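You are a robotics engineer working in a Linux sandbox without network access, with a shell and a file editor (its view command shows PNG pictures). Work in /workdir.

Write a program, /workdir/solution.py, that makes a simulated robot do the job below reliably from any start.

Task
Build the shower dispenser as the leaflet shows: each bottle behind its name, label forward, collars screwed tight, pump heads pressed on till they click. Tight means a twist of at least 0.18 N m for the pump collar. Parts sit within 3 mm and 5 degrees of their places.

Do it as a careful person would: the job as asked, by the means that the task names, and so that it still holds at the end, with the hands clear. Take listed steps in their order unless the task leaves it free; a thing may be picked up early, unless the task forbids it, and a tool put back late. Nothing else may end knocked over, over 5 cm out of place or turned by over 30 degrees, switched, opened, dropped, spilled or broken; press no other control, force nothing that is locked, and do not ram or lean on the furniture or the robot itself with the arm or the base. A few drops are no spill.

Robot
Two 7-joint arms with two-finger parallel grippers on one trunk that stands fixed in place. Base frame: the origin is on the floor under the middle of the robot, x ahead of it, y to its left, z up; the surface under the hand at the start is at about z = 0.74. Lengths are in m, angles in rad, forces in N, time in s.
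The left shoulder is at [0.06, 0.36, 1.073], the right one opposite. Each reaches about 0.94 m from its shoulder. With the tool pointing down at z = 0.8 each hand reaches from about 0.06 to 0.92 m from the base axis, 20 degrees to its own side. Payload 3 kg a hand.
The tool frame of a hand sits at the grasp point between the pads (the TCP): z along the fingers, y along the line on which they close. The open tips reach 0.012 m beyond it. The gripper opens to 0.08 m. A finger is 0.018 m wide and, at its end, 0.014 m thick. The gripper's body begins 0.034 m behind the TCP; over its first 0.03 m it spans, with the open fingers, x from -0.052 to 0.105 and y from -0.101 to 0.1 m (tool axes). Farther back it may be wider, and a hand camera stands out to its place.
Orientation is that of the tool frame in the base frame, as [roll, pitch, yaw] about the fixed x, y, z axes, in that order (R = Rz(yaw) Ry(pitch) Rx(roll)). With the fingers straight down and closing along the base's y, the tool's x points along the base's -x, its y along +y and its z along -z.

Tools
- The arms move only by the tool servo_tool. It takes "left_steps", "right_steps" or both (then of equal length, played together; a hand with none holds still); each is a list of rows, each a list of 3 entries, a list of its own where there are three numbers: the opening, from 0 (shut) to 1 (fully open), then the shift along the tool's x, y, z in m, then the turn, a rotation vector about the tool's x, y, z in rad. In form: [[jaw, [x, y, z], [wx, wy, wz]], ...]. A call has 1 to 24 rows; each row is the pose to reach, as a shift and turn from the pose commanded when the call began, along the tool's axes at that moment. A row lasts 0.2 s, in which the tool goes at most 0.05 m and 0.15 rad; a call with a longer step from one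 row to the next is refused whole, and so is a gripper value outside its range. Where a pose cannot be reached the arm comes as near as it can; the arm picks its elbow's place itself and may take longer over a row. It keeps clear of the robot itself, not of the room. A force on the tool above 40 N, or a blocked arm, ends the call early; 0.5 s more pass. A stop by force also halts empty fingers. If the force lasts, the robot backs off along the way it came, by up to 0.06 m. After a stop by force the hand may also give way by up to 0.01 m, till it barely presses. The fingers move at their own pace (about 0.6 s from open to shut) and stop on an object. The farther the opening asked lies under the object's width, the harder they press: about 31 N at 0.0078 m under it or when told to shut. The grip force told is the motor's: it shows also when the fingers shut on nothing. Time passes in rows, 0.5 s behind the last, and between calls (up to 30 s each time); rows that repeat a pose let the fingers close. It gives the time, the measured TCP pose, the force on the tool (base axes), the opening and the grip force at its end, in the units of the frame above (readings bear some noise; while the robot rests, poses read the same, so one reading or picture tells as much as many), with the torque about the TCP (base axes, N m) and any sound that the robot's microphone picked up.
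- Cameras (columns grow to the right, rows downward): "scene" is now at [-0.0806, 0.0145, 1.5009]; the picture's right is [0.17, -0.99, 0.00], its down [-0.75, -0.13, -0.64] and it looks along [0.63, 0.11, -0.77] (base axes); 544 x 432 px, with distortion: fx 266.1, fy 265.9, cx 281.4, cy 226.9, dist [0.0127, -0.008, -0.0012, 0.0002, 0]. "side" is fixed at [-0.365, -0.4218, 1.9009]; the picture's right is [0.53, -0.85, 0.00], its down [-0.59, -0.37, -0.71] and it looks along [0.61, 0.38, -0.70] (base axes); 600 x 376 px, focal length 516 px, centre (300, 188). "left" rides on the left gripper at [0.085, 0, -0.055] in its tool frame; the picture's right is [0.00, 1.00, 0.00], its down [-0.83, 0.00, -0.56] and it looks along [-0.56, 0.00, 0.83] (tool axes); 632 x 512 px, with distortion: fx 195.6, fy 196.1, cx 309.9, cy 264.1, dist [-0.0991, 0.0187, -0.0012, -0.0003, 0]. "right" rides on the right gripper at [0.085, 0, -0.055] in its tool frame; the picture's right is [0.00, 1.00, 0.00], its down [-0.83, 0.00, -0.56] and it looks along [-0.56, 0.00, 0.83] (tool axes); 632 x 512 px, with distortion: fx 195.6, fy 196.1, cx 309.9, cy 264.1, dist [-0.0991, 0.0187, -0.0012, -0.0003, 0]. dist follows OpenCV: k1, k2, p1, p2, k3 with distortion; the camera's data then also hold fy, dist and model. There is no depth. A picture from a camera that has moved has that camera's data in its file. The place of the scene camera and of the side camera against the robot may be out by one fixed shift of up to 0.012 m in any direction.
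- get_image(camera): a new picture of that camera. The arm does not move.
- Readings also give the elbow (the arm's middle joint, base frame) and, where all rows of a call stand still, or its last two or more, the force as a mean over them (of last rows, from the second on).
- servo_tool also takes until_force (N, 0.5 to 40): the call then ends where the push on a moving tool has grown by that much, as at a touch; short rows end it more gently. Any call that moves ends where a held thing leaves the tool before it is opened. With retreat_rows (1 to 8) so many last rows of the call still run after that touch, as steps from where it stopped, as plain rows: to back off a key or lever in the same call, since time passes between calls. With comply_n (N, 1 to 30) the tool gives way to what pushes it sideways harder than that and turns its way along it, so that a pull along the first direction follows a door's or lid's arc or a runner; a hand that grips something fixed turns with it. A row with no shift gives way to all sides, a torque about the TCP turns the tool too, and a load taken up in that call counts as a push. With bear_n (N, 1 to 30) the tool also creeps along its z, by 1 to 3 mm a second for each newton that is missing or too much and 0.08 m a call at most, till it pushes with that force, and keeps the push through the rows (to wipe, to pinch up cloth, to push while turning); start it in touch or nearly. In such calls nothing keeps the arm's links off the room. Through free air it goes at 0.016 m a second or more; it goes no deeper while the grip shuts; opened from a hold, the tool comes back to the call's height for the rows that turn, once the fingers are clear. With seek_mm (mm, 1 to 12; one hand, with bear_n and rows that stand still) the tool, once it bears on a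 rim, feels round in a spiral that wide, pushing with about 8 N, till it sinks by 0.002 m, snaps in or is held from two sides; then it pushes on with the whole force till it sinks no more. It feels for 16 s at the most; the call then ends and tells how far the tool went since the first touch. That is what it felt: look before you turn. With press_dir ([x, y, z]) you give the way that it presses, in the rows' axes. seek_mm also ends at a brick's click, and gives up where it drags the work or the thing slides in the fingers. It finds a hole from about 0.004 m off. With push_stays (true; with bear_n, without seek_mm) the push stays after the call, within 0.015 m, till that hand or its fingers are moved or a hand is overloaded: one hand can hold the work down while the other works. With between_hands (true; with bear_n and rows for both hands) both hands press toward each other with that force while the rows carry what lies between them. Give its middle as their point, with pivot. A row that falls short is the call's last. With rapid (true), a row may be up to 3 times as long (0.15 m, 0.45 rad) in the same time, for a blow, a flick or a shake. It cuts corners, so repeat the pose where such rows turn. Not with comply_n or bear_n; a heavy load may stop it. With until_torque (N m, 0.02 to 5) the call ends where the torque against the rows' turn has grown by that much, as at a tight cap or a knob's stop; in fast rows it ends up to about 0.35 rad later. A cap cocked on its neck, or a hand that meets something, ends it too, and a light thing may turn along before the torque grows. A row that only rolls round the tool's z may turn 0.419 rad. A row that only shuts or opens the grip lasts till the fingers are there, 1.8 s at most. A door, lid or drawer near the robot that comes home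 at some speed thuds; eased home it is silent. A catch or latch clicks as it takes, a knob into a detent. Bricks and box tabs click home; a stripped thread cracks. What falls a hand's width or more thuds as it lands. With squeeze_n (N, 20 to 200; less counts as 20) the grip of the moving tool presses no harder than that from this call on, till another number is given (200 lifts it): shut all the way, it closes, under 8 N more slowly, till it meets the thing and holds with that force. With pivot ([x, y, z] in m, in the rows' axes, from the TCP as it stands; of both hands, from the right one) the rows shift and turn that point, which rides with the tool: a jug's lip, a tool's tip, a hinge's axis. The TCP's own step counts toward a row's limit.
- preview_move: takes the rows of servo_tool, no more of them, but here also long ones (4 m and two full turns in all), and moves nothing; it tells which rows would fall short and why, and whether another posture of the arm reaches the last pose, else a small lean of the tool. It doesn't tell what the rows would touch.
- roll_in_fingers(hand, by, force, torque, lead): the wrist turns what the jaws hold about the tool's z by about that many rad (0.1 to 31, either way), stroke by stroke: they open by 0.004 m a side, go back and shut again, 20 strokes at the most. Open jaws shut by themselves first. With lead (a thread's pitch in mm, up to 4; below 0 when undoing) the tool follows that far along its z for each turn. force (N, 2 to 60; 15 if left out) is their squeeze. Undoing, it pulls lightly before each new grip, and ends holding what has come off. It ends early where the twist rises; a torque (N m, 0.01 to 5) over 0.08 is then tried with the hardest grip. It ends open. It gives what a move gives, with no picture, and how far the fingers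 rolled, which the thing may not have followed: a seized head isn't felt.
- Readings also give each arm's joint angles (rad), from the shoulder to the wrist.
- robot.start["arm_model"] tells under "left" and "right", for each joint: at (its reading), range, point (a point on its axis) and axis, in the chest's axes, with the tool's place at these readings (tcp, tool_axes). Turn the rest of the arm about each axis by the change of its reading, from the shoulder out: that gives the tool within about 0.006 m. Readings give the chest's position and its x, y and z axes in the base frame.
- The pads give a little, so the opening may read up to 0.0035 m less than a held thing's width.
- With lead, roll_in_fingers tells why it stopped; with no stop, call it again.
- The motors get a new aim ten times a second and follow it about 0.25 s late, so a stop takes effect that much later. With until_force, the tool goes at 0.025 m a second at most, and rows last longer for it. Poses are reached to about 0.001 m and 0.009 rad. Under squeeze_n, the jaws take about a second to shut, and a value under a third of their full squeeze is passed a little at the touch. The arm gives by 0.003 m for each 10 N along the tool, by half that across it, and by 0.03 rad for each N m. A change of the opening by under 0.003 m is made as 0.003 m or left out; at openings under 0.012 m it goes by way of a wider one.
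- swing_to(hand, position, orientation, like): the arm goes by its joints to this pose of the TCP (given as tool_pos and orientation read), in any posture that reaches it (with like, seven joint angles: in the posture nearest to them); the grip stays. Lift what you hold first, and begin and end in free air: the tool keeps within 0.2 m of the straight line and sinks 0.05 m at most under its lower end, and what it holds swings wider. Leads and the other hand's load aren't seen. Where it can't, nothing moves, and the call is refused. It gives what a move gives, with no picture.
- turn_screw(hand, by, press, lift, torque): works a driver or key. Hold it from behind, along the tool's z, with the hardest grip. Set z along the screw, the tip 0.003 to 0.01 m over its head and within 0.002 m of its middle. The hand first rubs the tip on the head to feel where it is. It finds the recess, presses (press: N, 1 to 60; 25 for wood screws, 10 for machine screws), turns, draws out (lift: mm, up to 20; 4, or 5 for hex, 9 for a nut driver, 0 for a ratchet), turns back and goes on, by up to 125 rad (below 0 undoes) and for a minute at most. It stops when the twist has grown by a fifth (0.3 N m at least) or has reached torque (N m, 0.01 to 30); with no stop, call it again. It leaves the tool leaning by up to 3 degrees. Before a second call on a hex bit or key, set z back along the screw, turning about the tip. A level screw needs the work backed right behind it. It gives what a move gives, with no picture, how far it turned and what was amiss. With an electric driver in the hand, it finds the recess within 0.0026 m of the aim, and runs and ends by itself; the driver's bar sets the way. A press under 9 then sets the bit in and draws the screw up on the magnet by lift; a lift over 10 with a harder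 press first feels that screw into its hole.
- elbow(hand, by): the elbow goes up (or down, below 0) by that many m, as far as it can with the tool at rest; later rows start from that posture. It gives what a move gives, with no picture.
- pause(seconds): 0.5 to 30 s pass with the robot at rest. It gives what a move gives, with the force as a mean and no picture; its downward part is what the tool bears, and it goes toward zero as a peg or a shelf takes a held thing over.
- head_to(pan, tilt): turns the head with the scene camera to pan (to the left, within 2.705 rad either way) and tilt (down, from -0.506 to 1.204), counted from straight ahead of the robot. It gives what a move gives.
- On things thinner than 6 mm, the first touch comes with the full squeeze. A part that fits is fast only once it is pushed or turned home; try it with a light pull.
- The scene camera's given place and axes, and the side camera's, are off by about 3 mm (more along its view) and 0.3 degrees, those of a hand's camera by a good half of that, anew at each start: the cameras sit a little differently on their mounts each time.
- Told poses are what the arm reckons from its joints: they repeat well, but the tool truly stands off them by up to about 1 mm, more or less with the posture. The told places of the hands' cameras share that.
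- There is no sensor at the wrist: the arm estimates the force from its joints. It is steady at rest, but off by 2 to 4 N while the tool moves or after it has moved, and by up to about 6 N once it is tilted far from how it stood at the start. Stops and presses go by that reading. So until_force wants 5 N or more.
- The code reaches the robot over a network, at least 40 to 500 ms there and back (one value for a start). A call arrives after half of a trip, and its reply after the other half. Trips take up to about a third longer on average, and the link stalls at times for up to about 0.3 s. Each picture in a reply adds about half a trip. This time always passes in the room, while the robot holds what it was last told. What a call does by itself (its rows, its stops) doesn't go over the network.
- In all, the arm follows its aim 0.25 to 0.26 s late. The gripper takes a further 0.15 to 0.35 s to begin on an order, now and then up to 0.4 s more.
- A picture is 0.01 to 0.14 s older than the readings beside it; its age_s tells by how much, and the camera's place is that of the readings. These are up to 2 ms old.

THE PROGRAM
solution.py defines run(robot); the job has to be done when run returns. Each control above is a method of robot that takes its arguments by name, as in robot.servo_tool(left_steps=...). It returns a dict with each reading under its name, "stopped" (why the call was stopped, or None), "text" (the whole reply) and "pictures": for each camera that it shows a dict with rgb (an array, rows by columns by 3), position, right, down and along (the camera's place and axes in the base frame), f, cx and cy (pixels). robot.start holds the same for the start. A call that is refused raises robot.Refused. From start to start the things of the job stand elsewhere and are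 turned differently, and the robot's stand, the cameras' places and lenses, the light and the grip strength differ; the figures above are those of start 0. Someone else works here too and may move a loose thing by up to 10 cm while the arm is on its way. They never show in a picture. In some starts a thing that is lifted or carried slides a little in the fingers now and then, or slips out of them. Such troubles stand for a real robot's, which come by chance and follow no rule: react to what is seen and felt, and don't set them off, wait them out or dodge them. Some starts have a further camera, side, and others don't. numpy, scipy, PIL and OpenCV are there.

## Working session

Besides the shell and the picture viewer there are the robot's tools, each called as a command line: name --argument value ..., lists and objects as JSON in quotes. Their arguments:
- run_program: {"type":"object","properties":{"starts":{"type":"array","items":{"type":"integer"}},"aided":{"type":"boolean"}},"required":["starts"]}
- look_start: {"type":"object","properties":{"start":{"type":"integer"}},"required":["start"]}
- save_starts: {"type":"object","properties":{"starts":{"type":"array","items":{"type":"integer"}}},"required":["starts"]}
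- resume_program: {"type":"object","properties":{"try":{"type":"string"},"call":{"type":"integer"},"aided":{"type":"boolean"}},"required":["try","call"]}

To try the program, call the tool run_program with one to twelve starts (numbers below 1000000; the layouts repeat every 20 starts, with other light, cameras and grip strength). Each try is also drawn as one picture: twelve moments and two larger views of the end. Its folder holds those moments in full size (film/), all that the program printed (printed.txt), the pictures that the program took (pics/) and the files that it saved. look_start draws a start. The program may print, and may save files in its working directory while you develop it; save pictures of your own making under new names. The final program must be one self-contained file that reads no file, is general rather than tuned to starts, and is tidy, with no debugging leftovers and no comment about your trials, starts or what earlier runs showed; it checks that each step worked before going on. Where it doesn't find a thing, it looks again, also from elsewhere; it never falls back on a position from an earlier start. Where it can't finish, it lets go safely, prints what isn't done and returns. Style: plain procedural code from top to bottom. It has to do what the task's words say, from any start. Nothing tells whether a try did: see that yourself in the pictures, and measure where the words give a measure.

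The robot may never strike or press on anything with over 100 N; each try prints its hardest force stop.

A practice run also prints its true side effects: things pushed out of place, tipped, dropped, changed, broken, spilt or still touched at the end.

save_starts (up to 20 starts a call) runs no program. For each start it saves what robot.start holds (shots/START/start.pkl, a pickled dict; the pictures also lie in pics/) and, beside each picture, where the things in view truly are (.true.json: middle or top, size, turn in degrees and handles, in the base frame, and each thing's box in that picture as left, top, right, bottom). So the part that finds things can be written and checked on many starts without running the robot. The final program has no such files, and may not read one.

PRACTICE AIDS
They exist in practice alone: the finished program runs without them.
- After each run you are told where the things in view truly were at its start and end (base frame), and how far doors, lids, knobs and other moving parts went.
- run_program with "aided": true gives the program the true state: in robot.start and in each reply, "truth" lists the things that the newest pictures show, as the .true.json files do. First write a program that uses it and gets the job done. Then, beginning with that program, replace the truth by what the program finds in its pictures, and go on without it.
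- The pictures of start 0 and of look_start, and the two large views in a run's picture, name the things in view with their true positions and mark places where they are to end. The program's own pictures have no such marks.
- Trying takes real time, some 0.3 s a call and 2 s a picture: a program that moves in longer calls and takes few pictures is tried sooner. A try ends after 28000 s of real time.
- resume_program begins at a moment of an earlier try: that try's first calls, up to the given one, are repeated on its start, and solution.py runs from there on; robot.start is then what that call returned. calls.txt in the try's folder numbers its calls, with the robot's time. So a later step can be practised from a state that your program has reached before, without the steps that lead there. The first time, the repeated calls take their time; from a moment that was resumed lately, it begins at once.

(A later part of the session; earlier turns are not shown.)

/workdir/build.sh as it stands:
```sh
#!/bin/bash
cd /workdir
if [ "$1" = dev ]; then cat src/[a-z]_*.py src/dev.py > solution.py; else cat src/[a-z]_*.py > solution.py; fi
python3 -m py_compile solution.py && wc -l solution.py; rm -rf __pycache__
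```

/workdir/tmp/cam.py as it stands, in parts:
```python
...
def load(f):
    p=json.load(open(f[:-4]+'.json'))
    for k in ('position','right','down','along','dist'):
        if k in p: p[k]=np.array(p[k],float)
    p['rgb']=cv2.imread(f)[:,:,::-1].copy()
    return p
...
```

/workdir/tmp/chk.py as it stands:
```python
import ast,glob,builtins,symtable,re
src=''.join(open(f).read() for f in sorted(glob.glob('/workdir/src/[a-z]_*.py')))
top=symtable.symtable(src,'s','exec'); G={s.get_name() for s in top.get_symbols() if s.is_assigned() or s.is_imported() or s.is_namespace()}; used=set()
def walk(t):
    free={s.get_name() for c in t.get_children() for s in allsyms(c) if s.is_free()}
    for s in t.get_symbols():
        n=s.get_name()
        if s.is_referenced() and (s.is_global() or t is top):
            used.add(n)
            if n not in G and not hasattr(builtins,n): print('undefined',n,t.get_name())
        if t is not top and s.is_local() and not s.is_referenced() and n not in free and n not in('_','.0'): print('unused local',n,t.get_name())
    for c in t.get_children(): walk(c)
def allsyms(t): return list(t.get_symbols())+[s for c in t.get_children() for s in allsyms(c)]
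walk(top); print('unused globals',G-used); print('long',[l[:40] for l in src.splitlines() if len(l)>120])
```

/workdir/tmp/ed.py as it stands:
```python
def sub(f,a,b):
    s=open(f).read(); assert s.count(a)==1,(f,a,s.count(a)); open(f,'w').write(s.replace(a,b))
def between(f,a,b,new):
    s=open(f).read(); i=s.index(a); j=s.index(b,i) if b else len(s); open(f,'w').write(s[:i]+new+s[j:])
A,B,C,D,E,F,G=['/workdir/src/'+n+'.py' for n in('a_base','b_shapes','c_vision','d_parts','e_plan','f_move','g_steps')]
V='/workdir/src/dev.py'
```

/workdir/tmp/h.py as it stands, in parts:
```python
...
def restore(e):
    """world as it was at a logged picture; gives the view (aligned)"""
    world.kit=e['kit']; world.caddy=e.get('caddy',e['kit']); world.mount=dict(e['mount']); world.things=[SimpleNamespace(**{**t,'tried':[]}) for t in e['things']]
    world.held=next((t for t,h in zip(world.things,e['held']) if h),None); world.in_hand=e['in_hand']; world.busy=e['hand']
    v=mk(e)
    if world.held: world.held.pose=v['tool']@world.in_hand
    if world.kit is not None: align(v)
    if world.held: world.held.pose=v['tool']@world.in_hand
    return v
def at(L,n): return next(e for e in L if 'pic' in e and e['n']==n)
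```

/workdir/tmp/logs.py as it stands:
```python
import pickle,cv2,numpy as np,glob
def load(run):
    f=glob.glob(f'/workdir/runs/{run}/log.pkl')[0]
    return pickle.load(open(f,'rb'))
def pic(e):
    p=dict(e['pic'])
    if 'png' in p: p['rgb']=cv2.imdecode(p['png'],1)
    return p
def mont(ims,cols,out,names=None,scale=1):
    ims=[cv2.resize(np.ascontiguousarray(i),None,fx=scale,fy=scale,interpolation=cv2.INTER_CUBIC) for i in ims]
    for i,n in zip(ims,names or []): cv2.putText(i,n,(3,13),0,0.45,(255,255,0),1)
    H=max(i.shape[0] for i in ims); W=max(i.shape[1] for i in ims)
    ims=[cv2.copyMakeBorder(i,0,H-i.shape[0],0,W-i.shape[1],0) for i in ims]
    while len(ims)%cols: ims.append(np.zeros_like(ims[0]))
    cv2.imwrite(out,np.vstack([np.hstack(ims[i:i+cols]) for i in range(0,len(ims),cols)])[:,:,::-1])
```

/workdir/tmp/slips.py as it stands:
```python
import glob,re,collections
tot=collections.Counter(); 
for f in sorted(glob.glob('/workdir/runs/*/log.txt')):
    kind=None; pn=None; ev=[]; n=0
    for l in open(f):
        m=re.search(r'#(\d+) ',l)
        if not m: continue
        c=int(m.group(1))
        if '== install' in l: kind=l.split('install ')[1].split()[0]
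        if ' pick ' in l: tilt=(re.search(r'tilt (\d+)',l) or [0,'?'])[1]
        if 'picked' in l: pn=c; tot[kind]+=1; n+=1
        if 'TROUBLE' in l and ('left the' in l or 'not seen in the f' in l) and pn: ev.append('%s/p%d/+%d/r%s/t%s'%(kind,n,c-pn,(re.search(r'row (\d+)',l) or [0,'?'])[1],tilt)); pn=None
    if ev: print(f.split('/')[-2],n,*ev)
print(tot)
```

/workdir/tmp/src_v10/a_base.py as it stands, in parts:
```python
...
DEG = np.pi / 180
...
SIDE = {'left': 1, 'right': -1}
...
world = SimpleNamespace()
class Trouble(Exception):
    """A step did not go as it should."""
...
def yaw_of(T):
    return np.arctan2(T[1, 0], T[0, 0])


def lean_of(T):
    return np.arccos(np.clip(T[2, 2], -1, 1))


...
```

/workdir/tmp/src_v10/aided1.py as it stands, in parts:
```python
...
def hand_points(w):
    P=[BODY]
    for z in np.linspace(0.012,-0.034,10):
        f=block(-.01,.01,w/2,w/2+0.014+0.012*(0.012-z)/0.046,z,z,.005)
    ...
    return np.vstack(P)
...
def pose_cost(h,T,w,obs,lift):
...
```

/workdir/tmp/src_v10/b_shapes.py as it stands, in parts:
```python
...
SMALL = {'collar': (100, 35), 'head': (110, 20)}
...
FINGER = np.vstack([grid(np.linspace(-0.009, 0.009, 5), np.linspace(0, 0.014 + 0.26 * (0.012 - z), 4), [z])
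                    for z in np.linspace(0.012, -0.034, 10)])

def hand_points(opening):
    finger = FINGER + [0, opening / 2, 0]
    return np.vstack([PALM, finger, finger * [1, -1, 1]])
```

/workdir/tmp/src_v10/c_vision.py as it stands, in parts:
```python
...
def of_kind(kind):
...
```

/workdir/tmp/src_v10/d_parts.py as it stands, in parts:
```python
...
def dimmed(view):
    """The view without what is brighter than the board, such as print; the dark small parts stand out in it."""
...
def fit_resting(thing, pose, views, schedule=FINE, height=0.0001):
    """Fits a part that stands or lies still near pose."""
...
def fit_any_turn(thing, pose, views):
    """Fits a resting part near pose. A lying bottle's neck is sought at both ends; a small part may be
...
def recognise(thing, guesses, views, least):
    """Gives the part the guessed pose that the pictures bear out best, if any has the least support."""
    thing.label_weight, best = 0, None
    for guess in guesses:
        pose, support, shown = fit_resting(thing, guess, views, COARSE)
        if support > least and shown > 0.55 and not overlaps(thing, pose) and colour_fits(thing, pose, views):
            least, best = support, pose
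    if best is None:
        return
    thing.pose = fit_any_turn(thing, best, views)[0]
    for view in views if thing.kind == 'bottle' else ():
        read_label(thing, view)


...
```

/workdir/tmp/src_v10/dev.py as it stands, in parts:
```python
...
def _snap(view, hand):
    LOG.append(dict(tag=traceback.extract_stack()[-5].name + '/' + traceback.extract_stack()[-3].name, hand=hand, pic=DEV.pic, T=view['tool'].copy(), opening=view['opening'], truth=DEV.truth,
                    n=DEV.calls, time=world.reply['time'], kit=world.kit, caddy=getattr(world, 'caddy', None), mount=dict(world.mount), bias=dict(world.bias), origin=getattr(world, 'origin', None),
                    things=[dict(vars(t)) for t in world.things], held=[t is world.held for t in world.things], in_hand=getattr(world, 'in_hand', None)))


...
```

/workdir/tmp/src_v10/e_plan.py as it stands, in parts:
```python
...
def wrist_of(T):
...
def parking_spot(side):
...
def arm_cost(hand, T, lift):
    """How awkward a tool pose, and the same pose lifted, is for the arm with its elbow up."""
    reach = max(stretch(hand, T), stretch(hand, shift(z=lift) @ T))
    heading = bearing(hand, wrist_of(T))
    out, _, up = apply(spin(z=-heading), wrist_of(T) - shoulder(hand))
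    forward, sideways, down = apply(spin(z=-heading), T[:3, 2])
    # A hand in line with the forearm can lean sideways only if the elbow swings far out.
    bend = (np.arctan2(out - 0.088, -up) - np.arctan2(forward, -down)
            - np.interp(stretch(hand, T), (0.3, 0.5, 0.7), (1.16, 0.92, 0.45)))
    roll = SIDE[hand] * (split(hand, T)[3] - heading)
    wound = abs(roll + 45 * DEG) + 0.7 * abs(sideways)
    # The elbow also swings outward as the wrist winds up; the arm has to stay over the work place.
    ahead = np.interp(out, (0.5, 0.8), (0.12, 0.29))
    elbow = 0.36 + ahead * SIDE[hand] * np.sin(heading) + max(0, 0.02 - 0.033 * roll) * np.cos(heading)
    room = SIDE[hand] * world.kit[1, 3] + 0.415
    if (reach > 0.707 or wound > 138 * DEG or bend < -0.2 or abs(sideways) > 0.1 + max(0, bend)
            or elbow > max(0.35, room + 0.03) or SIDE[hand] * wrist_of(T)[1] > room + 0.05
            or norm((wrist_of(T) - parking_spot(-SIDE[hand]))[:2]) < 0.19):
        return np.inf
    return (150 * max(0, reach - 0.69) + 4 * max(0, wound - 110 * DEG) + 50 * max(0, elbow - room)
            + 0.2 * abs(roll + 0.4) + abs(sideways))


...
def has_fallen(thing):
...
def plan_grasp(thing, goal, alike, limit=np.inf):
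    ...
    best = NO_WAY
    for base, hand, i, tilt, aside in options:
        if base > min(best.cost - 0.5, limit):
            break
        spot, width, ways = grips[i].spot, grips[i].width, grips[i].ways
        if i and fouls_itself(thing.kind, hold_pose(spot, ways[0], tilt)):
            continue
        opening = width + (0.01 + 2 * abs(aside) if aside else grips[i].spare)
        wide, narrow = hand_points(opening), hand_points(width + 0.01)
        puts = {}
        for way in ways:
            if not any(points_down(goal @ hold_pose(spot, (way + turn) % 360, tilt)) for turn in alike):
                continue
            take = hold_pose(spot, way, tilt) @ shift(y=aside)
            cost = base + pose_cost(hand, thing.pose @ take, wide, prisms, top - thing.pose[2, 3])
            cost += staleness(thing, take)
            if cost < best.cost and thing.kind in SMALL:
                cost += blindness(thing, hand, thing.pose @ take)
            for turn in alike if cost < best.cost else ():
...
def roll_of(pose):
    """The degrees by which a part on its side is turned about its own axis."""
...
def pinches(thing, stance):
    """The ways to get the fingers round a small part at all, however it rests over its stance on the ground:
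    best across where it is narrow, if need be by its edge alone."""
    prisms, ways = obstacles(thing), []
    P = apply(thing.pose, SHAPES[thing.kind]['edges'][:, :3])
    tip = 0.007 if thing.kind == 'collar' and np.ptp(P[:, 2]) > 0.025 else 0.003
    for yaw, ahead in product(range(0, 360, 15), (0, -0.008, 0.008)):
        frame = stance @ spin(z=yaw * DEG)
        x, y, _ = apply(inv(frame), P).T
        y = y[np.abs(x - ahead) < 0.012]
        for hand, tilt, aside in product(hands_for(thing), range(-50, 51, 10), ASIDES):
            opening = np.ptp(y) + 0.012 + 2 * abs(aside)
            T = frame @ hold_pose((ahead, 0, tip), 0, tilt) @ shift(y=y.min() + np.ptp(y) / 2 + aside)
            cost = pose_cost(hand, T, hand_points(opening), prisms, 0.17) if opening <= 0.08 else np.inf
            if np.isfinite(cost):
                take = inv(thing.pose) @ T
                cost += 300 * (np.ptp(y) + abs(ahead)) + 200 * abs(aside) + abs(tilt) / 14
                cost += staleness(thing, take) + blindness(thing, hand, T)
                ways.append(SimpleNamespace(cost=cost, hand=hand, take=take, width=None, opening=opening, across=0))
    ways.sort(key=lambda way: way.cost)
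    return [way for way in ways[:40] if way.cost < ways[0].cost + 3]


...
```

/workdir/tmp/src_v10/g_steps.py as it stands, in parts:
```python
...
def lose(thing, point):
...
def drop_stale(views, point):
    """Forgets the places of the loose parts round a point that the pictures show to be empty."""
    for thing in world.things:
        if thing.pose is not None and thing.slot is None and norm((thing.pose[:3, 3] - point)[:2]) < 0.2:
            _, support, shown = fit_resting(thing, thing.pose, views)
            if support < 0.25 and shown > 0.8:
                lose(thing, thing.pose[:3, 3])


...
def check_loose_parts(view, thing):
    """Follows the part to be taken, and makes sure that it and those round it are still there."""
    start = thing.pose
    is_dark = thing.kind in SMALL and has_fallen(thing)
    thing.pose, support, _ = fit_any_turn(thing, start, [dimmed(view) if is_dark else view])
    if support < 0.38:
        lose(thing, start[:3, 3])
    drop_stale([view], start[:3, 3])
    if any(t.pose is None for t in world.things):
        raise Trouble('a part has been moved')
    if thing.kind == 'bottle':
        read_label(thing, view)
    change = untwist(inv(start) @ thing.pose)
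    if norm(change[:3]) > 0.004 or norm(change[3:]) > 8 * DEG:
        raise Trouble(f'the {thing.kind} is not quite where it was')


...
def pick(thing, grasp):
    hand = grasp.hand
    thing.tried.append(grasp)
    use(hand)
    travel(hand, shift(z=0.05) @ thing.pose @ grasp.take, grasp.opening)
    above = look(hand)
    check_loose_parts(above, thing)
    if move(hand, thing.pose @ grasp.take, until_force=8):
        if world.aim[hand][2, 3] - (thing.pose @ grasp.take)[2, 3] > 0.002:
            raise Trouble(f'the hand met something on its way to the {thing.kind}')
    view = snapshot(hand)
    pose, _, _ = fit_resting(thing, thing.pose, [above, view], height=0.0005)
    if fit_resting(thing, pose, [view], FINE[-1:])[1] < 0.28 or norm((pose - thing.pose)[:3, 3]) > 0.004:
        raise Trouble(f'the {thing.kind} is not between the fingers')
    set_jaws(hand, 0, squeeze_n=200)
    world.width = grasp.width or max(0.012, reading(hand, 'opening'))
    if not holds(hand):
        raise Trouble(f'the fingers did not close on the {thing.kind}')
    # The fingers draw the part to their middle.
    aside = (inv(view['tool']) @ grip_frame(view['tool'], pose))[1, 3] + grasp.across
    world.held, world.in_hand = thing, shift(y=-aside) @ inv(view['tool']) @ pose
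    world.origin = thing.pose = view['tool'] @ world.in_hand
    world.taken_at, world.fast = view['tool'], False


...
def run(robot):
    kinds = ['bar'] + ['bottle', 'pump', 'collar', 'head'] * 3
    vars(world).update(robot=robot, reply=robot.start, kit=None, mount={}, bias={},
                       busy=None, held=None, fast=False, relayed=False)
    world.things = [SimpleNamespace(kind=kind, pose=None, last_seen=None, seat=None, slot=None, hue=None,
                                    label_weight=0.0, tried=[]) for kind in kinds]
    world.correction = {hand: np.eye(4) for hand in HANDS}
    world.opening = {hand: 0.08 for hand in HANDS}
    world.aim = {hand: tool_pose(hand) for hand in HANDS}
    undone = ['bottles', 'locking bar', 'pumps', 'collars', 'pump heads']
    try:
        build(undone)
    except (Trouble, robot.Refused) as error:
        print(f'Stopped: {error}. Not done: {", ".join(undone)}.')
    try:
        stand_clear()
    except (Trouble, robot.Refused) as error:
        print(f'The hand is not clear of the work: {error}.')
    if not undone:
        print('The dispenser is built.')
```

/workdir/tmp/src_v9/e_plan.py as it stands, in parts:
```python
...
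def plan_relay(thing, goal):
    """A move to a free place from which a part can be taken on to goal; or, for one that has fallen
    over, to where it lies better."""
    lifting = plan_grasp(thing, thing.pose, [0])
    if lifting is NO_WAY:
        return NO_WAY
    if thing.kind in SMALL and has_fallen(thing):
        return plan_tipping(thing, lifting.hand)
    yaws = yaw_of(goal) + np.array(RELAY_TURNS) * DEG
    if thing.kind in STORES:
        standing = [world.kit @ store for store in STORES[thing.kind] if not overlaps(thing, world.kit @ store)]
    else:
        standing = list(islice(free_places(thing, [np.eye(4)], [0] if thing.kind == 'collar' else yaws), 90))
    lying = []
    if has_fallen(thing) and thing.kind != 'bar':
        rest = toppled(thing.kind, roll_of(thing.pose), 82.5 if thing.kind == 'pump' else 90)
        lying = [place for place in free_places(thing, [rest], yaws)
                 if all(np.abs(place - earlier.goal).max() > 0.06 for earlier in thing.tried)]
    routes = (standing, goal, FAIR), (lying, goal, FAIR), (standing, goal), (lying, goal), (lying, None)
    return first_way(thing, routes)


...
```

```bash
cd /workdir/tmp; cat > e1.py <<'X'
from ed import *
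sub(E,"""    room = SIDE[hand] * world.kit[1, 3] + 0.415
""","""    room, parked = SIDE[hand] * world.kit[1, 3] + 0.415, parking_spot(-SIDE[hand])
""")
sub(E,"""            or norm((wrist_of(T) - parking_spot(-SIDE[hand]))[:2]) < 0.19):""","""            or norm((wrist_of(T) - parked)[:2]) < 0.19 or norm((T[:3, 3] - parked)[:2]) < 0.22):""")
sub(B,"""def hand_points(opening):
    finger = FINGER + [0, opening / 2, 0]
""","""def hand_points(*openings):
    finger = np.vstack([FINGER + [0, opening / 2, 0] for opening in openings])
""")
sub(E,"""        wide, narrow = hand_points(opening), hand_points(width + 0.01)
        puts = {}
""","""        wide = hand_points(opening, opening / 2, 0) if aside else hand_points(opening)
        narrow, puts = hand_points(width + 0.01), {}
""")
sub(E,"""            cost = pose_cost(hand, T, hand_points(opening), prisms, 0.17) if opening <= 0.08 else np.inf
""","""            cost = pose_cost(hand, T, hand_points(opening, opening / 2), prisms, 0.17) if opening <= 0.08 else np.inf
""")
sub(G,"""    is_dark = thing.kind in SMALL and has_fallen(thing)
    thing.pose, support, _ = fit_any_turn(thing, start, [dimmed(view) if is_dark else view])
""","""    if thing.kind in SMALL and has_fallen(thing):
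        # One picture alone leaves it open how such a part lies.
        thing.views = thing.views + [dimmed(view)]
        thing.pose, support, _ = fit_resting(thing, fit_any_turn(thing, start, thing.views)[0], thing.views[-1:])
    else:
        thing.pose, support, _ = fit_any_turn(thing, start, [view])
""")
sub(G,"""    check_loose_parts(above, thing)
""","""    check_loose_parts(above, thing)
    thing.views = []
""")
sub(G,"label_weight=0.0, tried=[])","label_weight=0.0, views=[], tried=[])")
sub(D,"""    thing.pose = fit_any_turn(thing, best, views)[0]
""","""    thing.pose, thing.views = fit_any_turn(thing, best, views)[0], views
""")
sub(G,"""        lose(thing, thing.pose[:3, 3])
        raise Trouble(f'there is no way""","""        # It is looked at afresh, and the others of its kind get their turn first.
        lose(thing, thing.pose[:3, 3])
        world.things.sort(key=lambda t: t is thing)
        raise Trouble(f'there is no way""")
sub(V,"things=[dict(vars(t)) for t in world.things]","things=[dict(vars(t), views=[]) for t in world.things]")
sub('h.py',"'tried':[]}","'tried':[],'views':[]}")
X
python3 e1.py; cat > t81.py <<'X'
from h import *
def rel(T):
    R = inv(world.kit) @ T
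    return '(%.1f %.1f %.1f y%.0f l%.1f r%.0f)' % (*(R[:3, 3] * 1000), yaw_of(R) / DEG, lean_of(R) / DEG, roll_of(R))
L=load('051_start369')
vs=[dimmed(restore(at(L,n))) for n in (666,669)]
pose=None
for n in (673,682,691,700):
    v=restore(at(L,n))
    t=min([t for t in of_kind('head') if t.pose is not None],key=lambda t:norm(t.pose[:3,3]-v['tool'][:3,3]))
    if pose is not None: t.pose=pose
    t.views=vs; t0=time.time()
    print(n,rel(t.pose),end=' ')
    try: check_loose_parts(v,t)
    except Trouble as e: print(e,end=' ')
    print(rel(t.pose),'%.0f s'%(time.time()-t0)); vs=t.views; pose=t.pose
X
python3 t81.py
```

```text
673 (-159.2 -312.7 10.1 y175 l89.1 r108) (-157.7 -312.6 9.7 y176 l89.1 r108) 3 s
682 (-157.7 -312.6 9.7 y176 l89.1 r108) (-158.2 -312.5 10.0 y176 l89.2 r108) 3 s
691 (-158.2 -312.5 10.0 y176 l89.2 r108) (-158.3 -312.5 10.1 y176 l89.7 r108) 4 s
700 (-158.3 -312.5 10.1 y176 l89.7 r108) (-158.4 -312.5 9.9 y176 l88.7 r108) 5 s
```

```bash
cd /workdir; ./build.sh dev; python3 tmp/chk.py | grep -v "unused local" | head; cd tmp; timeout 570 python3 t12.py 2>&1 | tail -22 | cut -c1-200
```

```text
2007 solution.py
unused globals {'run'}
long []
0 [0.56 0.1 ] l1 l0 l0 r2 | r0 r0 r1 | r3t5/r125 r3/r200 r2/r125 | r2/r r3/r r4/r 11s
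1 [0.61 0.15] l0 l0 l0 r2 | r2t10 r1 r2 | r4t5/l120 r4t5/r200 r4/r120 | r3t10/l r3/r r4/r 21s
2 [0.76 0.05] l2t10 l1t5 l0 l3 | r3t25 r2t15 r2t10 | r4t20/l120 r6t10/l200 r2t10/r120 | r4t25/l r3t15/l r2t5/r 35s
3 [0.71 0.  ] l1t5 l0 l0 l3 | r1t5 r0 r0 | r2/r125 r3t5/r200 r2t10/r120 | r2/l r1/r r1/r 11s
4 [0.76 0.  ] l2t15 l1t5 l1 l3t5 | r2t15 r1t10 r1t5 | r3t15/l125 r3t5/r200 r2t10/r125 | r3t15/l r2t5/r r1/r 15s
5 [0.61 0.05] l1 l1 l0 r2 | r0 r0 r0 | r3t5/r120 r3t10/r200 r5t10/r125 | r1/r r1/r r1/r 24s
6 [0.61 0.05] l2 l0 l1 r2 | r0 r0 r0 | r3t10/r120 r3t5/r200 r2t10/r125 | r1/r r1/r r3/r 10s
7 [0.66 0.  ] l1 l0 l0 l3 | r0 r0 r0 | r1/r120 r3t5/r200 r2t10/r120 | r1/r r1/r r2/r 10s
8 [0.66 0.  ] l2 l0 l0 l3 | r0 r0 r0 | r1/r120 r3t5/r200 r2t10/r120 | r1/r r1/r r2/r 11s
9 [ 0.56 -0.05] l2 l0 l0 l2 | r0 r0 r0 | r2t10/r125 r3/r200 r1/r120 | r1/r r2/r r2/r 10s
10 [0.66 0.15] l0 l1 l0 l3 | r3t20 r2t10 r2 | r6t15/l125 r3t5/l200 r5t5/r125 | r6t20/l r5t5/l r5/r 32s
11 [0.66 0.1 ] l1 l0 l0 r2 | r1t10 r0 r1 | r4t10/l125 r3/r200 r1/r125 | r3t10/l r1/r r2/r 11s
12 [0.61 0.05] l0 l0 l0 r2 | r0 r0 r0 | r1/r120 r5t5/r200 r2t10/r125 | r1/r r2/r r1/r 19s
13 [0.71 0.05] l1 l0 l0 r3 | r2t10 r1t5 r0 | r2t10/l120 r3t5/r200 r2t10/r125 | r3t10/l r1/r r2/r 12s
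14 [0.61 0.05] l0 l0 l2 r2 | r0 r0 r0 | r1/r120 r6t5/r200 r1/r125 | r1/r r2/r r2/r 28s
15 [0.66 0.05] l0 l0 l0 r2 | r0 r0 r0 | r1/r125 r2/r200 r4t20/r120 | r1/r r1/r r1/r 17s
16 [0.71 0.1 ] l1 l0 l0 l3 | r3t20 r1t10 r1 | r5t20/l125 r3t5/l200 r10t25a/r120 | r5t20/l r3t10/l r2/r 39s
17 [0.61 0.  ] l0 l0 l0 l2 | r0 r0 r0 | r1/r125 r3/r200 r1/r125 | r1/r r2/r r1/r 21s
18 [ 0.61 -0.05] l2 l0 l0 l2 | r0 r0 r0 | r1/r120 r3t5/r200 r2t10/r120 | r1/r r1/r r2/r 10s
19 [0.61 0.15] l1 l0 l0 r2 | r2t10 r1 r2 | r6t5/l120 r8t5/r200 r4t10/r120 | r3t10/l r3/r r4/r 37s
```

```bash
cd /workdir; cat tmp/mkdrop.sh; cat tmp/inj_drop.py 2>/dev/null | head -60; cat tmp/inj_relay.py | head -50; python3 tmp/slips.py | tail -40 | cut -c1-160
```

```text
#!/bin/bash
# mkdrop.sh KINDS SHARE RANGE GIVEUP LASTSTAGE
cd /workdir && ./build.sh dev && cat tmp/inj_drop.py >> solution.py && cat >> solution.py <<E
DROP_KINDS, DROP_SHARE, DROP_RANGE, DROP_GIVE_UP = '$1'.split(), $2, $3, $4
_build = build
class _Enough(Exception): pass
class _List(list):
    def remove(self, name):
        if name == '$5': raise _Enough
def build(undone):
    try: _build(_List())
    except _Enough: undone.clear()
E

# ---- practice: let parts go in the middle of their carry
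DROP = SimpleNamespace(rng=None, done=[], armed=None)
_pick = pick
def pick(thing, grasp):
    _pick(thing, grasp)
    if DROP.rng is None:
        DROP.rng = np.random.default_rng(int(world.robot.start['left_tool_pos'][0] * 1e4) + int(world.robot.start['pictures']['left']['f'] * 100))
    DROP.armed = None
    if world.relayed: DROP.done += [thing] * 9
    if thing.kind in DROP_KINDS and sum(t is thing for t in DROP.done) < (3 if thing.kind == 'head' else 1) and thing.pose[2, 3] < 0.85 and DROP.rng.uniform() < DROP_SHARE:
        DROP.armed = DROP.rng.uniform(*DROP_RANGE)
    DROP.done.append(thing)
_servo = servo
def servo(hand, poses, opening=None, **options):
    if DROP.armed is None or not world.held or norm((poses[-1] - world.aim[hand])[:2, 3]) < 0.03:
        return _servo(hand, poses, opening, **options)
    k = int(DROP.armed * len(poses)) - 1
    say('NOTE DROP', world.held.kind, 'at %.2f' % DROP.armed)
    DROP.armed = None
    poses = (list(poses) + [poses[-1]] * 4)[:max(k, 0) + 3]
    steps = [untwist(inv(world.aim[hand]) @ T) for T in poses]
    rows = [[0.0 if i < k else float((world.width + 0.006) / 0.08), d[:3].tolist(), d[3:].tolist()] for i, d in enumerate(steps)]
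    world.reply = world.robot.servo_tool(**{f'{hand}_steps': rows})
    world.aim[hand] = poses[-1]
    set_jaws(hand, 0)
    raise Trouble('INJECTED drop')
_look_round = look_round
def look_round(thing):
    t0 = time.process_time()
    _look_round(thing)
    say('NOTE round', thing.kind, rel(thing.pose), 'cpu %.0f' % (time.process_time() - t0), [(e['name'][-14:], np.round(1000 * apply(inv(world.kit), np.array(e['centre']))), e['yaw'], e['tilt']) for e in DEV.truth or () if NAME[thing.kind] in e['name']])
    if thing.pose is None:
        DROP.failed = getattr(DROP, 'failed', 0) + 1
        if DROP.failed >= DROP_GIVE_UP:
            raise RuntimeError('not found')
_persist_n = [0]
_plan_relay2 = plan_relay
def plan_relay(thing, goal):
    t0 = time.process_time()
    g = _plan_relay2(thing, goal)
    say('NOTE relay cpu %.0f' % (time.process_time() - t0))
    if len(thing.tried) > 13:
        raise RuntimeError('too many')
    return g
_plan_rough_move2 = plan_rough_move
def plan_rough_move(thing):
    t0 = time.process_time()
    g = _plan_rough_move2(thing)
    say('NOTE push cpu %.0f' % (time.process_time() - t0))
    _persist_n[0] += g is NO_WAY
    if _persist_n[0] >= 2:
        raise RuntimeError('no way')
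    return g
014_start1 14 bottle/p2/+1/r6/t0
018_start41 8 bottle/p1/+2/r3/t0
018_start42 1 bottle/p1/+2/r5/t10
022_start72 8 bottle/p4/+1/r10/t90 bottle/p5/+2/r9/t90
023_start90 14 bottle/p2/+1/r5/t0 bottle/p3/+1/r5/t0 bottle/p4/+1/r8/t0
023_start91 14 bottle/p2/+1/r5/t0
027_start95 14 head/p13/+1/r7/t0
035_start101 14 bar/p4/+1/r5/t0
038_start323 9 bottle/p1/+1/r5/t5 bottle/p5/+1/r8/t0
038_start324 4 bottle/p1/+2/r4/t15
038_start326 5 bottle/p2/+1/r6/t0
039_start330 1 bottle/p1/+1/r5/t0
041_start328 10 bar/p8/+1/r9/t0 bar/p9/+7/r6/t10
042_start324 9 bottle/p3/+1/r5/t0
042_start326 8 bar/p7/+1/r6/t0
042_start329 17 bottle/p3/+2/r3/t0 bottle/p9/+1/r8/t90 bottle/p17/+2/r6/t45
042_start331 8 bottle/p1/+1/r10/t0
042_start333 14 bar/p13/+1/r6/t0
043_start335 10 bottle/p5/+7/r5/t90
043_start338 8 bottle/p1/+1/r6/t0
045_start335 10 bottle/p8/+1/r4/t55
045_start338 5 bottle/p1/+1/r6/t0 bottle/p4/+1/r4/t0
045_start340 8 bottle/p5/+9/r?/t95
046_start1010 15 bottle/p2/+1/r5/t0 bottle/p3/+1/r5/t0
046_start1016 14 bottle/p1/+1/r5/t0
046_start1017 13 head/p13/+2/r4/t0
046_start1019 15 bottle/p2/+1/r8/t0
047_start351 23 head/p19/+1/r9/t10 head/p23/+18/r?/t90
048_start356 12 bottle/p2/+1/r5/t0 bottle/p4/+1/r4/t0
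050_start361 16 bottle/p3/+1/r5/t0 bottle/p4/+1/r10/t0 bottle/p5/+6/r3/t55 bottle/p8/+1/r5/t0
050_start362 20 collar/p12/+16/r?/t60
050_start363 11 bottle/p1/+2/r4/t5
050_start364 19 bottle/p3/+2/r7/t0 bottle/p4/+1/r4/t0
051_start370 17 bottle/p2/+1/r4/t0
051_start382 23 bottle/p3/+1/r9/t0 head/p22/+1/r5/t10
Counter({'bottle': 572, 'collar': 308, 'head': 267, 'pump': 232, 'bar': 124, None: 6})
```

```bash
cd /workdir; python3 - <<'X'
s=open('tmp/inj_drop.py').read()
s=s.replace("or norm((poses[-1] - world.aim[hand])[:2, 3]) < 0.03:","or len(poses) < 3:").replace("(3 if thing.kind == 'head' else 1)","1")
open('tmp/inj_lift.py','w').write(s)
X
sed 's/inj_drop/inj_lift/' tmp/mkdrop.sh > tmp/mklift.sh; bash tmp/mklift.sh "head collar bottle bar" 0.4 "(0.25,0.9)" 3 none && cat tmp/inj_relay.py >> solution.py; python3 -c "import ast;ast.parse(open('solution.py').read())"
```

```text
2007 solution.py
```

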